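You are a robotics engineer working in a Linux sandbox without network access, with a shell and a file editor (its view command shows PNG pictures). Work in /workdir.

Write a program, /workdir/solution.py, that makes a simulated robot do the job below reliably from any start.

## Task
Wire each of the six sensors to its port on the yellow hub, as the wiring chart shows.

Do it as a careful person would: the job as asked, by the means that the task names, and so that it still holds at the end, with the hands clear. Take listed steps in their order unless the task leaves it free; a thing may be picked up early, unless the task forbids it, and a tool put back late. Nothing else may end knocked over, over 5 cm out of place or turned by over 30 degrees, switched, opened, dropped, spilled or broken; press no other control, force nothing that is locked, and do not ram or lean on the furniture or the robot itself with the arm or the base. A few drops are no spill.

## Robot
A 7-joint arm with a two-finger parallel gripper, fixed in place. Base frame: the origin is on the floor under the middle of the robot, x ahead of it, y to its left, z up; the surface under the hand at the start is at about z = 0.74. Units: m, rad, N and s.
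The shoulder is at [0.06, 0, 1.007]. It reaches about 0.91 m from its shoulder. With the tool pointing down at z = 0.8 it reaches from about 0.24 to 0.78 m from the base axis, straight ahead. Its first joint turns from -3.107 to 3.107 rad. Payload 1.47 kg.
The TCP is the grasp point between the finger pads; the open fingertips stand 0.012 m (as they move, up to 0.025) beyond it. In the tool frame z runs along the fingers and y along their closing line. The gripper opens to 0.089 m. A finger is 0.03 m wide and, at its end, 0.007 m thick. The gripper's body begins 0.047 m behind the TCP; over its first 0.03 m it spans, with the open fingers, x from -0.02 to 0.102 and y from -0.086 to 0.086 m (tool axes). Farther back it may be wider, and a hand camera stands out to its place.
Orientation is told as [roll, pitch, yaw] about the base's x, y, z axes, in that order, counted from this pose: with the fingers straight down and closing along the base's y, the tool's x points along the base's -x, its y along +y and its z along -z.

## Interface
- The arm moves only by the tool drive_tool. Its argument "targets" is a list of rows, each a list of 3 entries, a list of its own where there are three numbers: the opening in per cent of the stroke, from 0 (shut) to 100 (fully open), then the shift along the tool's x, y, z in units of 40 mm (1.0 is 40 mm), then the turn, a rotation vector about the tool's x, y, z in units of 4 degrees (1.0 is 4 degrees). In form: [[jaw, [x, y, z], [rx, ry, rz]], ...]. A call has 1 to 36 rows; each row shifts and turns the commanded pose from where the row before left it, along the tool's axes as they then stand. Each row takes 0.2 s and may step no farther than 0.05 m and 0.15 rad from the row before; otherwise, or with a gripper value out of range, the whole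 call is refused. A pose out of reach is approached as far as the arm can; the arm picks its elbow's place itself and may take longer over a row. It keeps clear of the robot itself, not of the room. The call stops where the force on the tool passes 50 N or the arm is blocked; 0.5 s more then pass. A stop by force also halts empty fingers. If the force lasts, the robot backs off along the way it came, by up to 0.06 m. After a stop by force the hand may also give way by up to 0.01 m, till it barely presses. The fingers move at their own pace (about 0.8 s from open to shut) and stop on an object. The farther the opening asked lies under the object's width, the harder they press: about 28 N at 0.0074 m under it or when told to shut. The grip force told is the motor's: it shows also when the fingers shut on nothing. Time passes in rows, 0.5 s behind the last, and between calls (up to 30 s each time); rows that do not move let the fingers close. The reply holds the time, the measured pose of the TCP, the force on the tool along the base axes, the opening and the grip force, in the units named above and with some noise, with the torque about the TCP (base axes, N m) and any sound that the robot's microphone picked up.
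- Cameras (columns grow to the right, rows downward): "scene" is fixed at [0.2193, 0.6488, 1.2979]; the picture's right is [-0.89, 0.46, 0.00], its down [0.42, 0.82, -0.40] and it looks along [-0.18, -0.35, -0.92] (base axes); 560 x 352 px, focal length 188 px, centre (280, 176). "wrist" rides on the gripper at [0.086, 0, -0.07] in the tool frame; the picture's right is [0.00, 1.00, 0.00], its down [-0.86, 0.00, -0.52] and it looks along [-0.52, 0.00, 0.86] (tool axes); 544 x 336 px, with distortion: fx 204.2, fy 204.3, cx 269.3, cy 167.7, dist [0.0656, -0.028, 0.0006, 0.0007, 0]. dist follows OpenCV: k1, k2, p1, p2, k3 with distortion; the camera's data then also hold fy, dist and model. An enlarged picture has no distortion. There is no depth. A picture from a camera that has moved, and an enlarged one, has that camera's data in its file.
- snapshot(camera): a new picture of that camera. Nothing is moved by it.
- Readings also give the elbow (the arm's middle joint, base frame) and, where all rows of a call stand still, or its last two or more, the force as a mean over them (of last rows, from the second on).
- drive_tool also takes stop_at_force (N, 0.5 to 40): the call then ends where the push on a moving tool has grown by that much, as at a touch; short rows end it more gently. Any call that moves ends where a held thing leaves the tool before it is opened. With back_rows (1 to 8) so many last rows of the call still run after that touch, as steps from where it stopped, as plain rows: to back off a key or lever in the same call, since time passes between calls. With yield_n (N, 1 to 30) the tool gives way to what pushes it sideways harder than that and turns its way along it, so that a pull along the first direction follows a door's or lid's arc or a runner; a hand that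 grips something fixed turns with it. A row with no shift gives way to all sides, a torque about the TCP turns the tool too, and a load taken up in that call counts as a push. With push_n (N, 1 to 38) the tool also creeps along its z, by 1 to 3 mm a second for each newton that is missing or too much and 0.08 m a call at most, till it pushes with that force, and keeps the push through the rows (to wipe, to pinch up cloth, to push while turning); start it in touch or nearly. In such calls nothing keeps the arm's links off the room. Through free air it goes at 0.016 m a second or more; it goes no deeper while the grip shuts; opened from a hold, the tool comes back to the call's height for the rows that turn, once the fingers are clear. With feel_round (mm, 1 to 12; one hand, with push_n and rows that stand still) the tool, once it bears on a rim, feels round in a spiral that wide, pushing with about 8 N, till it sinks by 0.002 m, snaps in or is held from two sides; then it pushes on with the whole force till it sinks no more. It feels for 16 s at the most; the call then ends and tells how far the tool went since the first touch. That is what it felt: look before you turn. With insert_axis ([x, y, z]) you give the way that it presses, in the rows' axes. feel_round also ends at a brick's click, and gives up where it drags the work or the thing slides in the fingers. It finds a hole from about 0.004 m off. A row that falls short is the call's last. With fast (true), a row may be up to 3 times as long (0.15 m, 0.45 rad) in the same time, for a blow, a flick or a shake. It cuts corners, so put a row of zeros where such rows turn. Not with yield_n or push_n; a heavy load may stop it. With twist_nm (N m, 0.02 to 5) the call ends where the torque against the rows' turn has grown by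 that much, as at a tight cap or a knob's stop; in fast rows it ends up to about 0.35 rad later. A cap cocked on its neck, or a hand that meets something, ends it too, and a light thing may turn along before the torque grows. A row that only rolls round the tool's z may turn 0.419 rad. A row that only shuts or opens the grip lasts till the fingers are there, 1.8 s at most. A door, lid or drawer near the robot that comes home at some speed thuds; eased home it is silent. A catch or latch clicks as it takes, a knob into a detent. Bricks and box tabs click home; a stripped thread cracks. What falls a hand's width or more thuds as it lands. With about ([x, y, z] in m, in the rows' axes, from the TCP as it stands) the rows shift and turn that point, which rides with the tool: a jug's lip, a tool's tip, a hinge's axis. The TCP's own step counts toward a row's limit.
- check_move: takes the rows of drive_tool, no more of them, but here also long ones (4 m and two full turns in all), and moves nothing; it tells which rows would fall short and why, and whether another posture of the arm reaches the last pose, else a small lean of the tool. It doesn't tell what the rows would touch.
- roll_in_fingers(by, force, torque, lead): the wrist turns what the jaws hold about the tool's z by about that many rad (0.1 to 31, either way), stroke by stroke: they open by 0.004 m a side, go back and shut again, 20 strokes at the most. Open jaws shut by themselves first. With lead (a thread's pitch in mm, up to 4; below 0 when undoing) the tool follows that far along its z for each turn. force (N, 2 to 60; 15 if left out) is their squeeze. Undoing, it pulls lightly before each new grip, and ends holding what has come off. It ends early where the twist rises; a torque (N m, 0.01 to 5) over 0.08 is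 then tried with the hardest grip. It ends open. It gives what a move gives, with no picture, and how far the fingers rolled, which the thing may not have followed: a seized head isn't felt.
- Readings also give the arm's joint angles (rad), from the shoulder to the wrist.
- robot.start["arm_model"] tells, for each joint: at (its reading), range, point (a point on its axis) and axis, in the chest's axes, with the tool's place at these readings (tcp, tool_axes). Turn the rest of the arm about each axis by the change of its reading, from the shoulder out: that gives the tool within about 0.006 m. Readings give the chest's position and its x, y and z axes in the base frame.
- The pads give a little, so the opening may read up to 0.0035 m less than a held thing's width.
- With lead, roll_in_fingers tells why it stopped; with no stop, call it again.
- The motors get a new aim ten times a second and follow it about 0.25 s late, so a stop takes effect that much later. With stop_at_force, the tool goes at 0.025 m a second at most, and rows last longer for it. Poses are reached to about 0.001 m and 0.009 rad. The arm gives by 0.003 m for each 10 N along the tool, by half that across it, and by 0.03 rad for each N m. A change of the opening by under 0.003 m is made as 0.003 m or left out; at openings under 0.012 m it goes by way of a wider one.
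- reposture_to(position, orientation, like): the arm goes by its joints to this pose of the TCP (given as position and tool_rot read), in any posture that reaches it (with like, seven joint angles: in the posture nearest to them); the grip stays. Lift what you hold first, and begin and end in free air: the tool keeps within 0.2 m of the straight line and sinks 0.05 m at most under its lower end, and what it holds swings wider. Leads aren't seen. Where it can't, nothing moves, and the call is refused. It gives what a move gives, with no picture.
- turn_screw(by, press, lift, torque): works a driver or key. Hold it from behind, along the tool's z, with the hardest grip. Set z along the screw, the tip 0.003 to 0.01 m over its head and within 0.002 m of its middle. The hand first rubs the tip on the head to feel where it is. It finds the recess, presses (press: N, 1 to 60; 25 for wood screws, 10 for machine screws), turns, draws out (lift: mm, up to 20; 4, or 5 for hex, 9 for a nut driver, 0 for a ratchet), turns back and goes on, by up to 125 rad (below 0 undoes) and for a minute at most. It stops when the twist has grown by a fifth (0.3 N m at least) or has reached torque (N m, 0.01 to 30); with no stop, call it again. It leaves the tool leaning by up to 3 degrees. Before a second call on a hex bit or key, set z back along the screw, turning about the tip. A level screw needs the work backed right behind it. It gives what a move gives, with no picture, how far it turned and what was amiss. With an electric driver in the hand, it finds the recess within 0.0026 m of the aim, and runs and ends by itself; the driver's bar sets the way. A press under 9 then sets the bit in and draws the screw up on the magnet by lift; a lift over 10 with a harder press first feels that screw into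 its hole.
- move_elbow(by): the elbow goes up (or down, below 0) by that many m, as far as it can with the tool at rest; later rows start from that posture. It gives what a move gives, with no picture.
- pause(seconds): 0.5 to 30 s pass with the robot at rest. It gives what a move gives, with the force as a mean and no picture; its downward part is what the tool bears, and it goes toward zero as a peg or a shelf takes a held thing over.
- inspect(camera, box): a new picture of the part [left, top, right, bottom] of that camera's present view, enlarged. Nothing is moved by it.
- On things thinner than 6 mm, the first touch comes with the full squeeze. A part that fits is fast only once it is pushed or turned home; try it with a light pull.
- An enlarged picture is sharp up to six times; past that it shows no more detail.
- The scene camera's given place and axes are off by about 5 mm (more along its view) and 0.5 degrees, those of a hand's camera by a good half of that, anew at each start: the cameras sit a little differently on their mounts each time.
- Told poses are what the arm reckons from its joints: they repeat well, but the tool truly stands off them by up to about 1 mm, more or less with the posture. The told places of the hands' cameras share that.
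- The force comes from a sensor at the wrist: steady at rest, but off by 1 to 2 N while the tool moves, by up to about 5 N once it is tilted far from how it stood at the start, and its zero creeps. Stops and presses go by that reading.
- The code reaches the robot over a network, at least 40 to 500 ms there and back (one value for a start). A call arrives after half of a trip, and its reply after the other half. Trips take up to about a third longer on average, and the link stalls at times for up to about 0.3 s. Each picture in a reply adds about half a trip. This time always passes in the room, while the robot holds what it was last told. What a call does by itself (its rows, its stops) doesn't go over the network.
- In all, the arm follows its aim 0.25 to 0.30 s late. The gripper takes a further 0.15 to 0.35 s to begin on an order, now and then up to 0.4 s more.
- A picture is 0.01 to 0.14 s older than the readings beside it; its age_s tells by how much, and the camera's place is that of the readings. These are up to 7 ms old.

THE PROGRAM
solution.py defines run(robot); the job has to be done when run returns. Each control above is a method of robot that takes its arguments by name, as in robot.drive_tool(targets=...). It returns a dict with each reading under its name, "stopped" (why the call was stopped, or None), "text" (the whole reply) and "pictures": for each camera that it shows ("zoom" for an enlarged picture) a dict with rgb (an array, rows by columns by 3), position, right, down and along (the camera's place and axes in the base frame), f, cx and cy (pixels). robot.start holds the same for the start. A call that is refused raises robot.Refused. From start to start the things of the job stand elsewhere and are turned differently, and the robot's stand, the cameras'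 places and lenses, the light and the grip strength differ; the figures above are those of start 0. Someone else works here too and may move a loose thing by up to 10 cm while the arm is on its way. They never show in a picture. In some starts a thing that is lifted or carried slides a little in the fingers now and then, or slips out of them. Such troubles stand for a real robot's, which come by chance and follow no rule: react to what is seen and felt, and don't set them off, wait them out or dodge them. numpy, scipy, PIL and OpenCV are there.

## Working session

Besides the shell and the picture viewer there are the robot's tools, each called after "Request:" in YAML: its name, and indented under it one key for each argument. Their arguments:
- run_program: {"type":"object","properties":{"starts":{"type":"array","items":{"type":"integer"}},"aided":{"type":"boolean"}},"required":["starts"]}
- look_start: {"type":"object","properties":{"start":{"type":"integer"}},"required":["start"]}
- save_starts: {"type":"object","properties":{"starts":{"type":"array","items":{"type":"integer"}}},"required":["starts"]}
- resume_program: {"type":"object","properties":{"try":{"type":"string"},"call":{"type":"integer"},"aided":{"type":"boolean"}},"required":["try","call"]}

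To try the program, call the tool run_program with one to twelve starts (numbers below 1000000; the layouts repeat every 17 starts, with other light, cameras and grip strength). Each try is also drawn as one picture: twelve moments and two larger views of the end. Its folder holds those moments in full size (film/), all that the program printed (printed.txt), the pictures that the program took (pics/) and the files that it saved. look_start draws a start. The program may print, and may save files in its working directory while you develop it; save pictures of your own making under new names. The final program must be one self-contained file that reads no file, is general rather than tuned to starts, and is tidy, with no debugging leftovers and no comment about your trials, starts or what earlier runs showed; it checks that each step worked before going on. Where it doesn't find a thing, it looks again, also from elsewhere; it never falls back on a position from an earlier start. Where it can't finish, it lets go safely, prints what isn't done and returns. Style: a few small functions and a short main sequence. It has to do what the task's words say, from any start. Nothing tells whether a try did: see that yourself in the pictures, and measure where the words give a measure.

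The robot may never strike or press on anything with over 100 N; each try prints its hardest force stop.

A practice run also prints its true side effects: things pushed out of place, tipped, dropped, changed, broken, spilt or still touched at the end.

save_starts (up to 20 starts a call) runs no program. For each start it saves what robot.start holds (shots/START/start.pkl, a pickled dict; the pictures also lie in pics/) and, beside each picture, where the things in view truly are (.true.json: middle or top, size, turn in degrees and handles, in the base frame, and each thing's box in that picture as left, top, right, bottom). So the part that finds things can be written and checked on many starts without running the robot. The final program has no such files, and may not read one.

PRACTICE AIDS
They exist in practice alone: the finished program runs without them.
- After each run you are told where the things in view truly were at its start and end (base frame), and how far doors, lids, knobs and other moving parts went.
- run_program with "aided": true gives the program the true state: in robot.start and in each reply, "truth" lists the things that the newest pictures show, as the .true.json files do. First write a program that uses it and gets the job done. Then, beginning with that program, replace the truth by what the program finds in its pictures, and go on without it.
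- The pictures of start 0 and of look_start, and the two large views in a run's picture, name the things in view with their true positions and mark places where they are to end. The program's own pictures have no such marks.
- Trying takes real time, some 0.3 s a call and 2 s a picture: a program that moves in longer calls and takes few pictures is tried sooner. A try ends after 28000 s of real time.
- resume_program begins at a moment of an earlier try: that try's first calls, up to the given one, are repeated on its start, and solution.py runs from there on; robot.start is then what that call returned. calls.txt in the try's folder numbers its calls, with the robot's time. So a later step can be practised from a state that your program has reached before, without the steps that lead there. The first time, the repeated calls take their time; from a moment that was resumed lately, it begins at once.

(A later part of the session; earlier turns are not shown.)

```bash
cd /workdir; ls; ls src dev runs | head -100; wc -l src/*.py dev/*.py
```

```text
__pycache__
dev
mont.py
pics
runs
shots
solution.py
src
start0
v
dev:
H.pkl
base.py
build.sh
cal0.pkl
cal1.pkl
cal10.pkl
cal13.pkl
cal4.pkl
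cal5.pkl
cal8.pkl
cal9.pkl
e1.py
e2.py
e3.py
e4.py
e5.py
e6.py
e7.py
e8.py
e9.py
load.py
off.py
plugs0.pkl
plugs1.pkl
plugs10.pkl
plugs13.pkl
plugs4.pkl
plugs5.pkl
plugs8.pkl
plugs9.pkl
start_13.pkl
start_4.pkl
start_5.pkl
t1.py
t2.py
t3.py
util.py

runs:
002_start0
003_start8
004_start3
005_start3
006_start0
006_start1
006_start10
006_start13
006_start4
006_start5
006_start8
006_start9
007_start13
007_start4
007_start5
008_start5
009_start5
010_start5
011_start5
012_start5
013_start0
013_start1
013_start2
013_start3
013_start4
013_start5
013_start6
013_start7
013_start8
014_start10
014_start11
014_start12
014_start13
014_start14
014_start15
014_start16
014_start9

src:
a_core.py
b_model.py
c_arm.py
d_view.py
e_plug.py
f_edge.py
   94 src/a_core.py
   68 src/b_model.py
  133 src/c_arm.py
  208 src/d_view.py
  234 src/e_plug.py
   74 src/f_edge.py
   87 dev/base.py
   15 dev/e1.py
   21 dev/e2.py
   22 dev/e3.py
   25 dev/e4.py
   17 dev/e5.py
   29 dev/e6.py
   53 dev/e7.py
   25 dev/e8.py
   23 dev/e9.py
   37 dev/load.py
   39 dev/off.py
    6 dev/t1.py
   17 dev/t2.py
   27 dev/t3.py
   45 dev/util.py
 1299 total
```

```bash
cd /workdir; cat src/a_core.py src/b_model.py src/c_arm.py
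```

```text
"""Wire the six sensors to the hub's ports, as the wiring chart shows."""
import itertools

import cv2
import numpy as np
from scipy.spatial.transform import Rotation

MM = 1e-3
EX, EY, EZ = np.eye(3)
DOWN = np.diag([-1.0, 1.0, -1.0])


# ---------------------------------------------------------------- geometry

def unit(v):
    v = np.asarray(v, float)
    return v / np.maximum(np.linalg.norm(v, axis=-1, keepdims=True), 1e-12)


def norm(v):
    return np.linalg.norm(v, axis=-1)


def turn(vector):
    return cv2.Rodrigues(np.asarray(vector, float))[0]


def turn_vector(matrix):
    return Rotation.from_matrix(matrix).as_rotvec()


def angle_between(a, b):
    return np.arccos(np.clip(np.sum(unit(a) * unit(b), -1), -1, 1))


def axes_from(z, x):
    """Right-handed axes (columns) with the given z, and x as near to the given one as can be."""
    z = unit(z)
    x = unit(x - z * (z @ x))
    return np.array([x, np.cross(z, x), z]).T


def grid(*ranges):
    return np.stack(np.meshgrid(*ranges, indexing="ij"), -1).reshape(-1, len(ranges))


class Pose:
    """A place p and axes R (columns); calling it maps local points to the outer frame."""

    def __init__(self, p, R):
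        self.p, self.R = np.array(p, float), np.array(R, float)

    def __call__(self, points):
        return np.asarray(points) @ self.R.T + self.p

    def __matmul__(self, other):
        return Pose(self(other.p), self.R @ other.R)

    def local(self, points):
        return (np.asarray(points) - self.p) @ self.R

    def inverse(self):
        return Pose(-self.p @ self.R, self.R.T)

    def moved(self, shift):
        return Pose(self.p + shift, self.R)

    def turned(self, vector, about):
        Q = turn(vector)
        return Pose(about + Q @ (self.p - about), Q @ self.R)

    def nudged(self, six):
        return Pose(self.p + six[:3], turn(six[3:]) @ self.R)


def box_distance(points, boxes):
    """Signed distance of points to the nearest of some boxes [low corner, high corner]."""
    best = np.full(points.shape[:-1], np.inf)
    for low, high in boxes:
        out = np.maximum(low - points, points - high)
        best = np.minimum(best, norm(np.maximum(out, 0)) + np.minimum(out.max(-1), 0))
    return best


def boxes_hide(eye, points, boxes):
    """Whether a box lies on the line from the eye to each point."""
    step = points - eye
    step = 1 / np.where(np.abs(step) < 1e-9, 1e-9, step)
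    hidden = np.zeros(points.shape[:-1], bool)
    for low, high in boxes:
        a, b = (low - eye) * step, (high - eye) * step
        enter, leave = np.minimum(a, b).max(-1), np.maximum(a, b).min(-1)
        hidden |= (enter < leave) & (enter < 1) & (leave > 0)
    return hidden


# ---------------------------------------------------------------- shapes of the things
# Board frame: on the table under the hub's middle and under the row of sockets;
# x points from the sockets to the parking strip, z up.

TABLE_Z = 0.74
TOP = 46 * MM
STRIP_TOP = 20.5 * MM
PORTS = np.array([[0, y, 46] for y in (92.5, 55.5, 18.5, -18.5, -55.5, -92.5)]) * MM
SENSORS = np.array([[0, y, 46] for y in (275, 215, 155, -155, -215, -275)]) * MM
SOCKETS = np.vstack([PORTS, SENSORS])
HOLES = np.array([[75, side * y, 20.5] for side in (-1, 1) for y in (23, 77, 123, 177, 223, 277)]) * MM
RING_RADIUS, BORE_RADIUS, HOLE_RADIUS = 8.65 * MM, 3.1 * MM, 7.65 * MM
HOLE_DEPTH = 17 * MM
BLOCKS = np.array([[[-50, -115, -9], [20, 115, 46]],
                   [[-45, 128, -9], [20, 302, 46]],
                   [[-45, -302, -9], [20, -128, 46]],
                   [[-70, -315, -9], [30, 315, 5]],
                   [[63, -293, -9], [87, 293, 20.5]]]) * MM
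FITTINGS = np.array([[[-80, 128, -9], [-45, 302, 44]],
                     [[-82, -302, -9], [-45, -128, 40]],
                     [[-30, -334, -9], [-10, 334, 6]],
                     [[65, -312, -9], [85, 312, 6]]]) * MM
TABLE = np.array([[[-2, -2, -1], [2, 2, 0]]], float)
SOLIDS = np.vstack([BLOCKS, FITTINGS, TABLE])

# Plug frame: where the axes of the body and the boot meet; z away from the pin, x along the boot.
# Each part is (axis, outline as [place along the axis, radius]).
BODY = (2, np.array([[-15, 6.0], [-13, 6.9], [5.3, 6.9], [7.5, 5.9]]) * MM)
BOOT = (0, np.array([[0, 5.95], [11, 5.95], [14.5, 4.95], [17.5, 4.05], [20, 3.0]]) * MM)
COLLAR = (2, np.array([[-26.3, 6.0], [-25.3, 6.9], [-15.7, 6.9], [-15, 6.3]]) * MM)
PIN = (2, np.array([[-35, 1.2], [-33, 2.7], [-26, 2.7]]) * MM)
PARTS = (BODY, BOOT, COLLAR, PIN)
PIN_TIP = np.array([0, 0, -35]) * MM
BOOT_END = np.array([20, 0, 0]) * MM
SEATED = 26 * MM
CORD_RADIUS = 2 * MM
CORD_LENGTH = 0.29

# Tool frame.
TIP_Z = 25.3 * MM
PAD_HALF = 15.5 * MM
FULL_OPENING = 0.089
WRIST_CAMERA = np.array([0.086, 0, -0.07])


def finger_boxes(opening):
    """Plates, backings and knuckles of both fingers, in the tool frame."""
    drop = 13.0 * max(0.0, (opening - 0.025) / 0.064) ** 1.9
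    half = opening / MM / 2
    right = np.array([[[-15.5, half, -15], [15.5, half + 7, 25.3]],
                      [[-8.5, half + 7, -15], [8.5, half + 14, 17]],
                      [[-14, half + 2, -48], [14, half + 17, -15]],
                      [[-8, half + 17, -48], [8, half + 33, -27]]]) - [0, 0, drop]
    left = right[:, ::-1] * [0, -1, 0] + right * [1, 0, 1]
    return np.vstack([right, left]) * MM


def hand_boxes(opening):
    """The whole hand with its camera, in the tool frame."""
    link = 57 + opening / MM / 3
    fixed = np.array([[[-8, -link, -65], [8, link, -37]],
                      [[-25, -51, -80], [25, 51, -47]],
                      [[-38, -52, -210], [38, 52, -80]],
                      [[-60, -19, -122], [-30, 19, -78]],
                      [[30, -22, -135], [112, 22, -60]]]) * MM
    return np.vstack([finger_boxes(opening), fixed])


# ---------------------------------------------------------------- the arm

class Setback(Exception):
    """A step did not work; the scene has to be looked at anew."""


class Kinematics:
    """Joint model of the arm, used to keep to poses that it reaches with its elbow up."""

    FREE = [0, 1, 3, 4, 5, 6]

    def __init__(self, start):
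        model, chest = start["arm_model"], np.array(start["chest position"])
        self.at = np.array(model["at"])
        self.points = np.array(model["point"]) + chest
        self.axes = unit(model["axis"])
        self.tool = Pose(model["tcp"] + chest, Rotation.from_matrix(np.array(model["tool_axes"]).T).as_matrix())

    def forward(self, joints):
        R, t, points, axes = np.eye(3), np.zeros(3), [], []
        for point, axis, angle in zip(self.points, self.axes, joints - self.at):
            points.append(R @ point + t)
            axes.append(R @ axis)
            Q = turn(axis * angle)
            t, R = t + R @ (point - Q @ point), R @ Q
        return Pose(t, R) @ self.tool, np.array(points), np.array(axes)

    def solve(self, goal, joints):
        joints = np.array(joints, float)
        for _ in range(30):
            pose, points, axes = self.forward(joints)
            error = np.r_[goal.p - pose.p, 0.3 * cv2.Rodrigues(goal.R @ pose.R.T)[0].ravel()]
            if norm(error) < 3e-4:
                return joints
            J = np.vstack([np.cross(axes, pose.p - points).T, 0.3 * axes.T])[:, self.FREE]
            step = J.T @ np.linalg.solve(J @ J.T + 1e-4 * np.eye(6), error)
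            joints[self.FREE] += step * min(1, 0.5 / np.abs(step).max())
        return None

    def posture(self, goal):
        """Elbow-up joint angles for a pose, or None where there are no comfortable ones."""
        wrist = goal.p - 0.25 * goal.R[:, 2] - self.points[0]
        heading = np.arctan2(wrist[1], wrist[0])
        roll = (heading - split_tilt(goal.R)[1]) % (2 * np.pi) - np.pi
        joints = self.solve(goal, [heading, 0.4, 0, 1.6, 0, 1.2, roll])
        if joints is None:
            return None
        joints[6] = (joints[6] + np.pi) % (2 * np.pi) - np.pi
        return joints if self.comfortable(joints) else None

    @staticmethod
    def comfortable(joints):
        return 0.55 < joints[3] < 2.85 and abs(joints[4]) < 2.2 and 0.15 < joints[5] < 2.7 and abs(joints[6]) < 2.8


def split_tilt(R):
    """A tool orientation as a level turn vector (its lean) and a heading about the vertical."""
    lean = unit(np.cross(-EZ, R[:, 2])) * angle_between(-EZ, R[:, 2])
    upright = turn(-lean) @ R @ DOWN
    return lean, np.arctan2(upright[1, 0], upright[0, 0])


def join_tilt(lean, heading):
    return turn(lean) @ turn(EZ * heading) @ DOWN


class Arm:
    """Moves the tool along poses given in the base frame."""

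    def __init__(self, robot):
        self.robot = robot
        self.model = Kinematics(robot.start)
        self.note(robot.start)
        self.jaw = min(self.opening, FULL_OPENING)

    def note(self, reply):
        self.reply = reply
        self.pose = Pose(reply["position"], Rotation.from_euler("xyz", reply["tool_rot"]).as_matrix() @ DOWN)
        self.joints = np.array(reply["joint angles"])
        self.opening = reply["opening"]
        self.force = np.array(reply["ft_force"])
        return reply

    def rows(self, poses, step):
        rows, last, jaw = [], self.pose, 100 * self.jaw / FULL_OPENING
        for pose in poses:
            spin, shift = turn_vector(last.R.T @ pose.R), pose.p - last.p
            count = int(max(1, np.ceil(norm(shift) / step), np.ceil(norm(spin) / 0.145)))
            for k in range(count):
                R = last.R @ turn(spin * k / count)
                rows.append([jaw, (shift @ R / count / 0.04).tolist(), (spin / count / np.radians(4)).tolist()])
            last = pose
        return rows

    def drive(self, rows, **options):
        """Run rows; True if they all ran."""
        for k in range(0, len(rows), 36):
            if self.note(self.robot.drive_tool(targets=rows[k:k + 36], **options))["stopped"]:
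                return False
        return True

    def move(self, *poses, step=0.04, **options):
        return self.drive(self.rows(poses, step), **options)

    def wait(self, count=2, **options):
        return self.drive(self.rows([self.pose] * count, 1), **options)

    def grip(self, opening):
        self.jaw = float(np.clip(opening, 0, FULL_OPENING))
        self.wait(1)

    def swing(self, start, goal, start_roll):
        """Poses from start to goal that turn the way round that the last joint allows."""
        end = self.model.posture(goal)
        (lean0, heading0), (lean1, heading1) = split_tilt(start.R), split_tilt(goal.R)
        sweep = (heading1 - heading0 + np.pi) % (2 * np.pi) - np.pi
        if end is not None:
            sweep += 2 * np.pi * np.round((start_roll - end[6] - sweep) / (2 * np.pi))
        count = int(max(1, np.ceil(np.hypot(sweep, norm(lean1 - lean0)) / 0.135), np.ceil(norm(goal.p - start.p) / 0.04)))
        return [Pose(start.p + (goal.p - start.p) * s, join_tilt(lean0 + (lean1 - lean0) * s, heading0 + sweep * s))
                for s in np.arange(1, count + 1) / count]

    def travel(self, goal, height, **options):
        """Go to a pose by way of the given height."""
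        start = self.pose.moved(EZ * max(0, height - self.pose.p[2]))
        above = goal.moved(EZ * max(0, height - goal.p[2]))
        return self.move(start, *self.swing(start, above, self.joints[6]), goal, **options)

    def raise_elbow(self):
        if abs(self.joints[2]) > 0.45:
            self.note(self.robot.move_elbow(by=0.2))
```

```bash
cd /workdir; cat src/d_view.py src/e_plug.py src/f_edge.py
```

```text
# ---------------------------------------------------------------- pictures

class View:
    """An undistorted picture with its camera, and the hand as it stood then."""

    def __init__(self, picture, hand=None, opening=0.0):
        self.rgb = picture["rgb"]
        self.f, self.centre = picture["f"], np.array([picture["cx"], picture["cy"]])
        axes = np.array([picture["right"], picture["down"], picture["along"]]).T
        self.told = self.camera = Pose(picture["position"], Rotation.from_matrix(axes).as_matrix())
        self.hand, self.opening = hand, opening
        self.cache = {}

    def correct(self, mount):
        self.camera = self.told @ mount
        return self

    def project(self, points):
        local = self.camera.local(points)
        return self.centre + self.f * local[..., :2] / np.maximum(local[..., 2:], 1e-3)

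    def rays(self, pixels):
        flat = (np.asarray(pixels) - self.centre) / self.f
        return unit(np.concatenate([flat, np.ones(flat.shape[:-1] + (1,))], -1)) @ self.camera.R.T

    def pixel_size(self, points):
        return self.camera.local(points)[..., 2] / self.f

    def shows(self, points, margin=0):
        pixels = self.project(points)
        return ((pixels >= margin) & (pixels <= np.array(self.rgb.shape[1::-1]) - 1 - margin)).all(-1)

    def sample(self, image, points):
        """Values of an image of this view at some points in space."""
        pixels = self.project(points).astype(np.float32).reshape(-1, 2)
        count = len(pixels)
        pixels = np.resize(pixels, (-(-count // 1024), 1024, 2))
        values = cv2.remap(image, pixels, None, cv2.INTER_LINEAR, borderMode=cv2.BORDER_REPLICATE)
        return values.reshape((-1,) + image.shape[2:])[:count].reshape(np.shape(points)[:-1] + image.shape[2:])

    def behind_fingers(self, points):
        if self.hand is None:
            return np.zeros(np.shape(points)[:-1], bool)
        boxes = finger_boxes(self.opening) + np.array([[-MM], [MM]])
        return boxes_hide(self.hand.local(self.camera.p), self.hand.local(points), boxes)

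    def sees(self, points, board):
        """Whether points are in the picture and hidden neither by the board nor by the fingers."""
        behind_board = boxes_hide(board.local(self.camera.p), board.local(points), BLOCKS + np.array([[MM], [-MM]]))
        return self.shows(points) & ~behind_board & ~self.behind_fingers(points)

    def smooth(self):
        if "smooth" not in self.cache:
            self.cache["smooth"] = cv2.GaussianBlur(self.rgb.astype(np.float32), (0, 0), 0.7)
        return self.cache["smooth"]


class Eyes:
    """Takes enlarged pictures with the wrist camera, corrected for how it truly sits on the hand."""

    def __init__(self, robot, arm):
        self.robot, self.arm = robot, arm
        self.lens = robot.start["pictures"]["wrist"]
        start = View(self.lens)
        self.seat = arm.pose.inverse() @ start.told
        self.mount = Pose(np.zeros(3), np.eye(3))

    def look_at(self, point, zoom):
        lens, size = self.lens, np.array(self.lens["rgb"].shape[1::-1])
        local = (self.arm.pose @ self.seat @ self.mount).local(point)
        flat = local[:2] / max(local[2], 1e-3)
        square = min(flat @ flat, 2.0)
        k1, k2 = lens.get("dist", [0, 0])[:2]
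        pixel = np.array([lens["cx"], lens["cy"]]) + lens["f"] * flat * (1 + k1 * square + k2 * square ** 2)
        half = size / zoom / 2
        pixel = np.clip(pixel, half, size - half)
        reply = self.robot.inspect(camera="wrist", box=np.r_[pixel - half, pixel + half].tolist())
        return View(reply["pictures"]["zoom"], self.arm.pose, self.arm.opening).correct(self.mount)

    def pose_for(self, eye, heading, pitch):
        """The tool pose that puts the camera at eye; at pitch 0 the tool points straight down."""
        R = turn(EZ * heading) @ DOWN @ turn(EY * pitch)
        return Pose(eye - R @ self.seat.p, R)


def colour_terms(rgb):
    """Hue on the red-to-yellow scale (0 red, 1 yellow), warm saturation and brightness."""
    red, green, blue = np.moveaxis(rgb, -1, 0)
    return (green - blue) / np.maximum(red - blue, 1), (red - blue) / (red + 12), rgb.mean(-1)


# ---------------------------------------------------------------- the board

def board_pose(x, y, z, heading):
    return Pose([x, y, z], turn(EZ * heading))


def find_board(view):
    """Rough pose of the board: a yellow hub with labels, dark sensors at both ends, a light strip beside it."""
    hue, warm, light = colour_terms(view.smooth())
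    yellow = ((hue > 0.45) & (hue < 0.95) & (warm > 0.4)).astype(np.float32)
    level = np.log(light + 10).astype(np.float32)
    pale = np.where(yellow > 0, 0, np.clip(level - np.median(level), -0.7, 0.7)).astype(np.float32)
    hub = grid([-46, -12, 14], np.linspace(-110, 110, 12), [46]) * MM
    sensors = grid([-12, 14], np.r_[-295:-130:15, 135:300:15], [46]) * MM
    labels = np.vstack([SOCKETS, SENSORS + EY * 0.018, SENSORS - EY * 0.018]) - EX * 0.021
    strip = grid([67, 83], np.linspace(-285, 285, 16), [20]) * MM
    around = grid([48, 102], np.linspace(-285, 285, 16), [8]) * MM
    beyond = np.vstack([sensors, around])

    def score(states):
        def mean(image, points):
            c, s = np.cos(states[:, 2:]), np.sin(states[:, 2:])
            world = np.stack([states[:, :1] + c * points[:, 0] - s * points[:, 1],
                              states[:, 1:2] + s * points[:, 0] + c * points[:, 1],
                              TABLE_Z + points[:, 2] + 0 * c], -1)
            return (view.sample(image, world) * view.shows(world)).mean(1)
        return (2 * mean(yellow, hub) - 2 * mean(yellow, beyond) + mean(pale, labels) - mean(pale, sensors)
                + mean(pale, strip) - mean(pale, around))

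    places = grid(np.arange(-0.9, 0.95, 0.012), np.arange(-0.9, 0.95, 0.012), [TABLE_Z + TOP])
    blurred = cv2.dilate(yellow, np.ones((5, 5)))
    places = places[view.shows(places) & (view.sample(blurred, places) > 0.5) & (norm(places[:, :2]) < 0.95)]
    if not len(places):
        return None, 0.0
    best = []
    for heading in np.radians(np.arange(0, 360, 4)):
        states = np.c_[places[:, :2], np.full(len(places), heading)]
        scores = score(states)
        best.append((scores.max(), states[scores.argmax()]))
    states = np.array([state for _, state in sorted(best, key=lambda b: -b[0])[:4]])
    for scale in (1, 0.3):
        steps = np.arange(-4, 5) * scale
        states = (states[:, None] + grid(steps * 3 * MM, steps * 3 * MM, steps * 0.01)).reshape(-1, 3)
        scores = score(states)
        states = states[[scores.argmax()]]
    x, y, heading = states[0]
    return board_pose(x, y, TABLE_Z, heading), scores.max()


def find_circle(view, centre, radius, search):
    """Pixel of the middle of a level circle that lies within search of centre, or None."""
    cell = 0.25 * MM
    size, reach = int((radius + search + MM) / cell), int(search / cell)
    steps = np.arange(-size, size + 1) * cell
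    patch = view.sample(view.smooth(), centre + grid(steps, steps, [0]).reshape(len(steps), -1, 3))
    slope_x, slope_y = np.gradient(cv2.GaussianBlur(np.log(patch + 15), (0, 0), 1.0), axis=(0, 1))
    edges = []
    for angle in np.arange(32) * np.pi / 16:
        c, s = np.float32(np.cos(angle)), np.float32(np.sin(angle))
        at = (float(size + radius / cell * s), float(size + radius / cell * c))
        radial = cv2.getRectSubPix(slope_x * c + slope_y * s, (2 * reach + 1,) * 2, at)
        edges.append(norm(radial))
    total = np.sqrt(edges).mean(0)
    i, j = np.unravel_index(total.argmax(), total.shape)
    if min(i, j) == 0 or max(i, j) == 2 * reach or np.percentile(np.array(edges)[:, i, j], 20) < 0.02:
        return None
    offset = [i - reach + peak_offset(total[i - 1:i + 2, j]), j - reach + peak_offset(total[i, j - 1:j + 2]), 0]
    return view.project(centre + np.array(offset) * cell)


def peak_offset(three):
    return 0.5 * (three[0] - three[2]) / min(three[0] - 2 * three[1] + three[2], -1e-9)


def robust_fit(residuals, values, scale, rounds=8):
    """Gauss-Newton fit that gives outliers little weight."""
    values = np.array(values, float)
    for _ in range(rounds):
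        r = residuals(values)
        J = np.array([(residuals(values + step) - r) / 1e-5 for step in np.eye(len(values)) * 1e-5]).T
        weight = 1 / np.sqrt(1 + (r / scale) ** 2)
        values -= np.linalg.lstsq(J * weight[:, None], r * weight, rcond=None)[0]
    return values


def calibrate(views, board):
    """Fit the board's pose and the camera's seat on the hand to the sockets and holes in the views."""
    marks = [(p, RING_RADIUS) for p in SOCKETS] + [(p, HOLE_RADIUS) for p in HOLES]

    def poses(values):
        return board.nudged(values[:6]), Pose(values[6:9], turn(values[9:]))

    def errors(values):
        fitted, mount = poses(values)
        return np.vstack([(view.correct(mount).project(fitted(points)) - pixels) * view.pixel_size(fitted(points))[:, None]
                          for view, points, pixels in found])

    values, prior = np.zeros(12), np.array([0.002, 0.002, 0.1] + [0.02, 0.02, 0.002] + [0.05] * 3 + [0.02] * 3)
    for search, scale in ((9 * MM, 1.5 * MM), (3 * MM, 0.4 * MM)):
        fitted, mount = poses(values)
        found = []
        for view in views:
            view.correct(mount)
            seen = [(p, find_circle(view, fitted(p), radius, search)) for p, radius in marks
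                    if view.shows(fitted(p), (radius + search) / view.pixel_size(fitted(p))) and view.sees(fitted(p) + EZ * MM, fitted)]
            seen = [(p, pixel) for p, pixel in seen if pixel is not None]
            if seen:
                found.append((view, np.array([p for p, _ in seen]), np.array([pixel for _, pixel in seen])))
        if sum(len(points) for _, points, _ in found) < 20:
            raise Setback("too few sockets seen")
        values = robust_fit(lambda v: np.r_[errors(v).ravel(), v * prior], values, scale)
    misfit = np.median(norm(errors(values)))
    if misfit > 0.7 * MM:
        raise Setback("the sockets do not fit the board")
    return poses(values) + (misfit,)


# ---------------------------------------------------------------- finding plugs

class Orange:
    """The orange of a view: its depth from the edge in pixels, its outline, and the bare table around it."""

    def __init__(self, view):
        rgb = view.smooth()
        hue, warm, _ = colour_terms(rgb)
        redness = rgb[..., 0] - rgb[..., 1]
        tinted = (hue > 0.33 * warm - 0.10) & (hue < 0.45) & (warm > 0.2)
        core = cv2.morphologyEx((tinted & (warm > 0.42) & (redness > 18)).astype(np.uint8), cv2.MORPH_OPEN, np.ones((3, 3)))
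        level = cv2.dilate(redness * core, np.ones((5, 5)))
        share = np.where(level > 0, redness / np.maximum(level, 1), 0) * ((hue > 0.33 * warm - 0.13) & (hue < 0.5))
        fine = (cv2.resize(share.astype(np.float32), None, fx=2, fy=2) > 0.52).astype(np.uint8)
        fine |= cv2.resize(cv2.erode(core, np.ones((3, 3))), None, fx=2, fy=2, interpolation=cv2.INTER_NEAREST)
        signed = (cv2.distanceTransform(fine, cv2.DIST_L2, 5) - cv2.distanceTransform(1 - fine, cv2.DIST_L2, 5)) / 2
        self.depth = np.clip(cv2.resize(signed, None, fx=0.5, fy=0.5, interpolation=cv2.INTER_AREA), -99, 99)
        contours = [c[::2, 0] for c in cv2.findContours(fine, cv2.RETR_LIST, cv2.CHAIN_APPROX_NONE)[0] if len(c) > 16]
        pixels = np.vstack(contours + [np.zeros((0, 2))]) / 2 - 0.25
        pixels = pixels[((pixels > 1) & (pixels < np.array(rgb.shape[1::-1]) - 2)).all(1)]
        self.outline = pixels
        self.table = ((rgb[..., 2] > 1.08 * rgb[..., 0] + 3) & (rgb[..., 1] > rgb[..., 0] + 2)
                      & (rgb[..., 2] > 0.95 * rgb[..., 1]) & (rgb[..., 2] > 30)).astype(np.float32)

    @staticmethod
    def of(view):
        if "orange" not in view.cache:
            view.cache["orange"] = Orange(view)
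        return view.cache["orange"]


FAN = np.arange(24) * np.pi / 12


def silhouette(plug, eyes, rays, parts=(BODY, BOOT)):
    """How far rays pass outside the plug, and the slope of that by the plug's shift and turn."""
    best, slopes = np.full(len(rays), np.inf), np.zeros((len(rays), 6))
    every, offset = np.arange(len(rays)), eyes - plug.p
    for index, outline in parts:
        axis = plug.R[:, index]
        across = unit(np.cross(rays, axis))
        along = np.cross(rays, across)
        lift = np.outer(along @ axis, np.sin(FAN))
        support = lift[..., None] * outline[:, 0] + np.sqrt(np.maximum(1 - lift ** 2, 0))[..., None] * outline[:, 1]
        gaps = np.outer((across * offset).sum(1), np.cos(FAN)) + np.outer((along * offset).sum(1), np.sin(FAN)) - support.max(2)
        k = gaps.argmax(1)
        normal = across * np.cos(FAN[k, None]) + along * np.sin(FAN[k, None])
        height, radius = outline[support[every, k].argmax(1)].T
        touch = height[:, None] * axis + radius[:, None] * unit(normal - np.outer(normal @ axis, axis))
        nearer = gaps[every, k] < best
        best[nearer] = gaps[every, k][nearer]
        slopes[nearer] = -np.c_[normal, np.cross(touch, normal)][nearer]
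    return best, slopes


def outline_rays(views, centre, count, others=()):
    """Rays through the orange outline round a place, without those that belong to other plugs."""
    eyes, rays = [np.zeros((0, 3))], [np.zeros((0, 3))]
    for view in views:
        pixels = Orange.of(view).outline
        pixels = pixels[norm(pixels - view.project(centre)) * view.pixel_size(centre) < 27 * MM]
        pixels = pixels[::max(1, len(pixels) // count)]
        rays.append(view.rays(pixels))
        eyes.append(np.tile(view.camera.p, (len(pixels), 1)))
    eyes, rays = np.vstack(eyes), np.vstack(rays)
    for other in others:
        if norm(other.p - centre) < 0.08:
            free = silhouette(other, eyes, rays)[0] > MM
            eyes, rays = eyes[free], rays[free]
    return eyes, rays


def fit_plug(plug, eyes, rays, scales):
    for scale in scales:
        gaps, slopes = silhouette(plug, eyes, rays)
        weight = 1 / (1 + (gaps / np.where(gaps > 0, 1.5 * scale, scale)) ** 2) ** 2
        normal = slopes.T @ (slopes * weight[:, None]) + np.diag([0.1] * 3 + [3e-5] * 3)
        plug = plug.nudged(-1.3 * np.linalg.solve(normal, slopes.T @ (gaps * weight)))
    return plug


def part_distance(points, parts):
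    """Rough distance of points in the plug's frame from some of its parts."""
    best = np.inf
    for index, outline in parts:
        along = points[..., index]
        radial = np.sqrt(np.maximum((points ** 2).sum(-1) - along ** 2, 0)) - np.interp(along, *outline.T)
        beyond = np.maximum(outline[0, 0] - along, along - outline[-1, 0])
        best = np.minimum(best, np.hypot(np.maximum(radial, 0), np.maximum(beyond, 0)) + np.minimum(np.maximum(radial, beyond), 0))
    return best


def plug_skin(parts, spacing):
    """Points on the surface of parts of a plug."""
    points = []
    for index, outline in parts:
        for along in np.linspace(outline[0, 0], outline[-1, 0], int(np.ptp(outline[:, 0]) / spacing) + 2):
            radius = np.interp(along, *outline.T)
            angles = np.linspace(0, 2 * np.pi, max(4, int(2 * np.pi * radius / spacing)), endpoint=False)
            points.append(np.roll(np.c_[np.full(len(angles), along), radius * np.cos(angles), radius * np.sin(angles)], index, 1))
    return np.vstack(points)


ORANGE_SKIN = plug_skin((BODY, BOOT), 2.5 * MM) * 0.95
METAL_SKIN = plug_skin((COLLAR, PIN), 3 * MM) * [0.7, 0.7, 0.97]
PLUG_SKIN = plug_skin((BODY, BOOT, COLLAR, PIN), 2.5 * MM)
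PLUG_CORE = np.array([[0, 0, 1.5, 7], [0, 0, -4, 7], [0, 0, -9.5, 7], [7, 0, 0, 6], [12, 0, 0, 5.5], [17, 0, 0, 3.8]]) * MM
TURNS = Rotation.random(120, random_state=0).as_matrix()


def plug_score(plug, views, board, eyes, rays):
    """How well a plug at this pose explains the views: about 1 for a clear one, under 0.3 for none."""
    gaps = silhouette(plug, eyes, rays)[0]
    outline = np.exp(-(gaps / (0.6 * MM)) ** 2).sum()
    seen = orange = bare = metal = 0.0
    for view in views:
        skin, shaft, look = plug(ORANGE_SKIN), plug(METAL_SKIN), Orange.of(view)
        visible = view.sees(skin, board)
        seen += visible.mean()
        orange += (visible & (view.sample(look.depth, skin) > -0.5)).mean()
        bare += (visible * view.sample(look.table, skin)).mean()
        metal += (view.sees(shaft, board) * view.sample(look.table, shaft)).mean()
    if seen < 1.2:
        return 0.0
    sunk = max(0.0, -box_distance(board.local(plug(ORANGE_SKIN)), SOLIDS[[0, 1, 2, 4, -1]]).min() - 1.5 * MM)
    sunk += max(0.0, -board.local(plug(PIN_TIP))[2])
    own = np.exp(-(np.maximum(gaps, 0) / (4 * MM)) ** 2).sum()
    return (0.6 * orange - 3 * bare - 0.3 * metal) / seen + 0.5 * outline / (own + 5) - sunk / (10 * MM)


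def plug_places(views, board):
    """Places that lie deep inside orange in most views that see them, the likeliest first."""
    places = []
    heights = board.p[2] + np.arange(4, 110, 1.5) * MM
    for view in views:
        depth = Orange.of(view).depth
        ridge = (depth >= cv2.dilate(depth, np.ones((5, 5))) - 0.25) & (depth * view.pixel_size(board.p) > 2.5 * MM)
        pixels = np.argwhere(ridge)[:, ::-1]
        pixels = pixels[np.unique(pixels // 5, axis=0, return_index=True)[1]]
        rays = view.rays(pixels)
        places.append(view.camera.p + rays[:, None] * ((heights - view.camera.p[2]) / rays[:, 2:])[..., None])
    places = np.vstack(places).reshape(-1, 3)
    places = places[box_distance(board.local(places), SOLIDS) > 2 * MM]
    total, count, eyes = np.zeros(len(places)), np.zeros(len(places)), []
    for view in views:
        visible = view.sees(places, board)
        depth = view.sample(Orange.of(view).depth, places) * view.pixel_size(places)
        total += visible * np.clip(depth / (6 * MM), -0.7, 1.1)
        count += visible
        eyes.append(visible[:, None] * unit(places - view.camera.p))
    spread = count - norm(np.sum(eyes, 0))
    score = np.where(spread > 0.01, total / (count + 0.5), 0)
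    order = np.argsort(-score)
    return places[order[score[order] > 0.25]]


def views_of(views, board, place, most=5):
    """The views that show a place best, one from each standpoint."""
    ranked = sorted((v for v in views if v.sees(place[None], board)[0]),
                    key=lambda v: (not v.shows(place, 20 * MM / v.pixel_size(place)), v.pixel_size(place)))
    chosen = []
    for view in ranked:
        if all(norm(view.camera.p - other.camera.p) > 0.01 for other in chosen):
            chosen.append(view)
    return chosen[:most]


def fit_many(places, turns, eyes, rays, scales):
    """Fit a plug made of balls to the rays, from many poses at once; gives the poses and how well each does."""
    side = unit(np.cross(rays, EX + 0.1 * EY))
    flat = np.stack([side, np.cross(rays, side)], 1).astype(np.float32)
    origin = np.einsum("nij,nj->ni", flat, eyes - places[0]).astype(np.float32)
    shifts, every = places - places[0], np.arange(len(places))[:, None]
    for scale in scales:
        arms = np.einsum("hij,kj->hki", turns, PLUG_CORE[:, :3])
        away = origin - ((arms + shifts[:, None]).astype(np.float32) @ flat.reshape(-1, 3).T).reshape(arms.shape[:2] + origin.shape)
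        gaps = np.hypot(away[..., 0], away[..., 1]) - PLUG_CORE[:, 3:].astype(np.float32)
        k = gaps.argmin(1)
        gaps, away = gaps[every, k, np.arange(len(rays))], unit(away[every, k, np.arange(len(rays))])
        normal = away[..., :1] * flat[:, 0] + away[..., 1:] * flat[:, 1]
        slopes = np.concatenate([normal, np.cross(arms[every, k], normal)], -1)
        weight = 1 / (1 + (gaps / scale) ** 2) ** 1.5
        weighted = (slopes * weight[..., None]).transpose(0, 2, 1)
        steps = 1.3 * np.linalg.solve(weighted @ slopes + np.diag([0.5] * 3 + [1e-4] * 3), weighted @ gaps[..., None])[..., 0]
        shifts, turns = shifts + steps[:, :3], Rotation.from_rotvec(steps[:, 3:]).as_matrix() @ turns
    return shifts + places[0], turns, weight.mean(1)


def search_plug(views, board, place, others):
    """The best pose for a plug that has some part at this place, with its score."""
    eyes, rays = outline_rays(views, place, 130 // len(views), others)
    if len(rays) < 20:
        return None, 0.0
    places, turns, merit = fit_many(place - TURNS @ np.array([3, 0, -3]) * MM, TURNS, eyes, rays,
                                    np.array([5, 4, 3, 3, 2, 2, 1.5, 1.5, 1.2]) * MM)
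    cores = places[:, None] + np.einsum("hij,kj->hki", turns, PLUG_CORE[:, :3])
    for view in views:
        depth = view.sample(Orange.of(view).depth, cores) * view.pixel_size(place)
        merit -= np.clip(PLUG_CORE[:, 3] - depth, 0, 8 * MM).mean(-1) / (20 * MM * len(views))
    starts = []
    for k in np.argsort(-merit):
        if len(starts) < 6 and all(norm(cores[k] - cores[other]).max() > 5 * MM for other in starts):
            starts.append(k)
    fits = [fit_plug(Pose(places[k], turns[k]), eyes, rays, np.array([2, 1.5, 1.2, 1, 0.8, 0.8]) * MM) for k in starts]
    return refine_plug(max(fits, key=lambda fit: plug_score(fit, views, board, eyes, rays)), views, board, others)


def refine_plug(plug, views, board, others):
    eyes, rays = outline_rays(views, plug.p, 110, others)
    plug = fit_plug(plug, eyes, rays, np.array([1.5, 1, 1, 0.7, 0.7, 0.5, 0.5, 0.5]) * MM)
    return plug, plug_score(plug, views, board, eyes, rays)


def find_plugs(views, board):
    """Poses of all plugs in the views, with their scores."""
    places, found = plug_places(views, board), []
    for _ in range(40):
        if not len(places):
            break
        place, poses = places[0], [pose for pose, _ in found]
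        chosen = views_of(views, board, place)
        fresh = [v for v in chosen if all(silhouette(p, v.camera.p[None], unit(place - v.camera.p)[None])[0][0] > 0 for p in poses)]
        if len(fresh) < 2:
            places = places[norm(places - place) > 5 * MM] if fresh else places[norm(places - place) > 8 * MM]
            continue
        plug, score = search_plug(chosen, board, place, poses)
        if score > 0.45 and all(part_distance(p.local(plug(PLUG_CORE[:, :3])), (BODY, BOOT)).min() > MM for p in poses):
            found.append((plug, score))
            hits = sum(silhouette(plug, np.tile(v.camera.p, (len(places), 1)), unit(places - v.camera.p))[0] < MM for v in chosen)
            places = places[hits < max(2, len(chosen) - 1)]
        places = places[norm(places - place) > 6 * MM]
    return found


# ---------------------------------------------------------------- measuring a plug closely

def rim(index, along, radius, count=24):
    angles = np.arange(count) * 2 * np.pi / count
    return np.roll(np.c_[np.full(count, along), radius * np.cos(angles), radius * np.sin(angles)], index, 1)


RIMS = [np.vstack([rim(index, *ring) for ring in outline]) for index, outline in PARTS] + [rim(2, *BODY[1][-1])]


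def plug_contour(plug, view, board):
    """Points on the edges of a plug that the view should show, with the outward direction of each."""
    eye, points, normals = plug.local(view.camera.p), [], []
    for corners in RIMS[:4 + int(eye[2] > 0.25 * norm(eye))]:
        hull = corners[cv2.convexHull(view.project(plug(corners)).astype(np.float32), returnPoints=False)[:, 0]]
        sides = np.roll(hull, -1, 0) - hull
        across = np.cross(sides, unit(hull - eye))
        ends = np.cumsum(norm(across))
        marks = np.arange(0.5 * MM, ends[-1], MM)
        k = np.searchsorted(ends, marks)
        points.append(hull[k] + sides[k] * (1 - (ends[k] - marks) / norm(across[k]))[:, None])
        normals.append(unit(across[k]) * np.sign((across[k] * (hull[k] - corners.mean(0))).sum(1))[:, None])
    points, normals = np.vstack(points), np.vstack(normals)
    sight = (points + 0.3 * MM * normals)[:, None] + unit(eye - points)[:, None] * np.arange(0.5, 40, 2)[:, None] * MM
    clear = (part_distance(sight, PARTS).min(1) > 0) & view.sees(plug(points), board)
    return plug(points[clear]), normals[clear] @ plug.R.T


def edge_offsets(view, points, normals, search):
    """How far along its normal the clearest edge lies from each point, and how clear it is (0 to 1)."""
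    if "log" not in view.cache:
        view.cache["log"] = np.log(view.smooth() + 12)
    cell = max(0.12 * MM, 0.6 * np.median(view.pixel_size(points)))
    steps = np.arange(-int(search / cell) - 2, int(search / cell) + 3) * cell
    profile = view.sample(view.cache["log"], points[:, None] + normals[:, None] * steps[:, None])
    change = profile[:, 2:] - profile[:, :-2]
    slope = norm(change - 0.6 * change.mean(-1, keepdims=True))
    best = (np.sqrt(slope) * np.exp(-0.5 * (steps[1:-1] / search) ** 2))[:, 1:-1].argmax(1) + 1
    three = np.array([slope[np.arange(len(points)), best + k] for k in (-1, 0, 1)])
    fine = np.clip(0.5 * (three[0] - three[2]) / np.minimum(three[0] - 2 * three[1] + three[2], -1e-6), -1, 1)
    return steps[best + 1] + fine * cell, three[1] ** 2 / (three[1] ** 2 + 0.06 ** 2)


def fit_edges(plug, views, board, searches, belief=None):
    """Draw a plug's pose to the edges in some views; gives it with the share of its edges that are found.

    A belief is a pose, axes, and how far the shift and the turn along these may be off."""
    found = 0.0
    for search in searches:
        slopes, offsets, clear = [], [], []
        for view in views:
            points, normals = plug_contour(plug, view, board)
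            if len(points) > 10:
                slopes.append(np.c_[normals, np.cross(points - plug.p, normals)])
                for values, new in zip((offsets, clear), edge_offsets(view, points, normals, search)):
                    values.append(new)
        if not slopes:
            return plug, 0.0
        slopes, offsets, clear = np.vstack(slopes), np.concatenate(offsets), np.concatenate(clear)
        found = np.mean(clear * np.exp(-(offsets / (0.4 * MM)) ** 2))
        weight = clear / (1 + (2.5 * offsets / search) ** 2) / (1.5 * MM) ** 2
        normal, pull = slopes.T @ (slopes * weight[:, None]), slopes.T @ (offsets * weight)
        if belief is not None:
            pose, axes, spread = belief
            frame = np.kron(np.eye(2), axes)
            trust = frame @ np.diag(np.asarray(spread) ** -2.0) @ frame.T
            normal, pull = normal + trust, pull + trust @ np.r_[pose.p - plug.p, turn_vector(pose.R @ plug.R.T)]
        plug = plug.nudged(np.linalg.solve(normal + np.diag([2e5] * 3 + [30] * 3), pull))
    return plug, found


SEARCHES = np.array([2, 2, 1.5, 1.2, 1, 0.8, 0.6, 0.5, 0.5]) * MM
```

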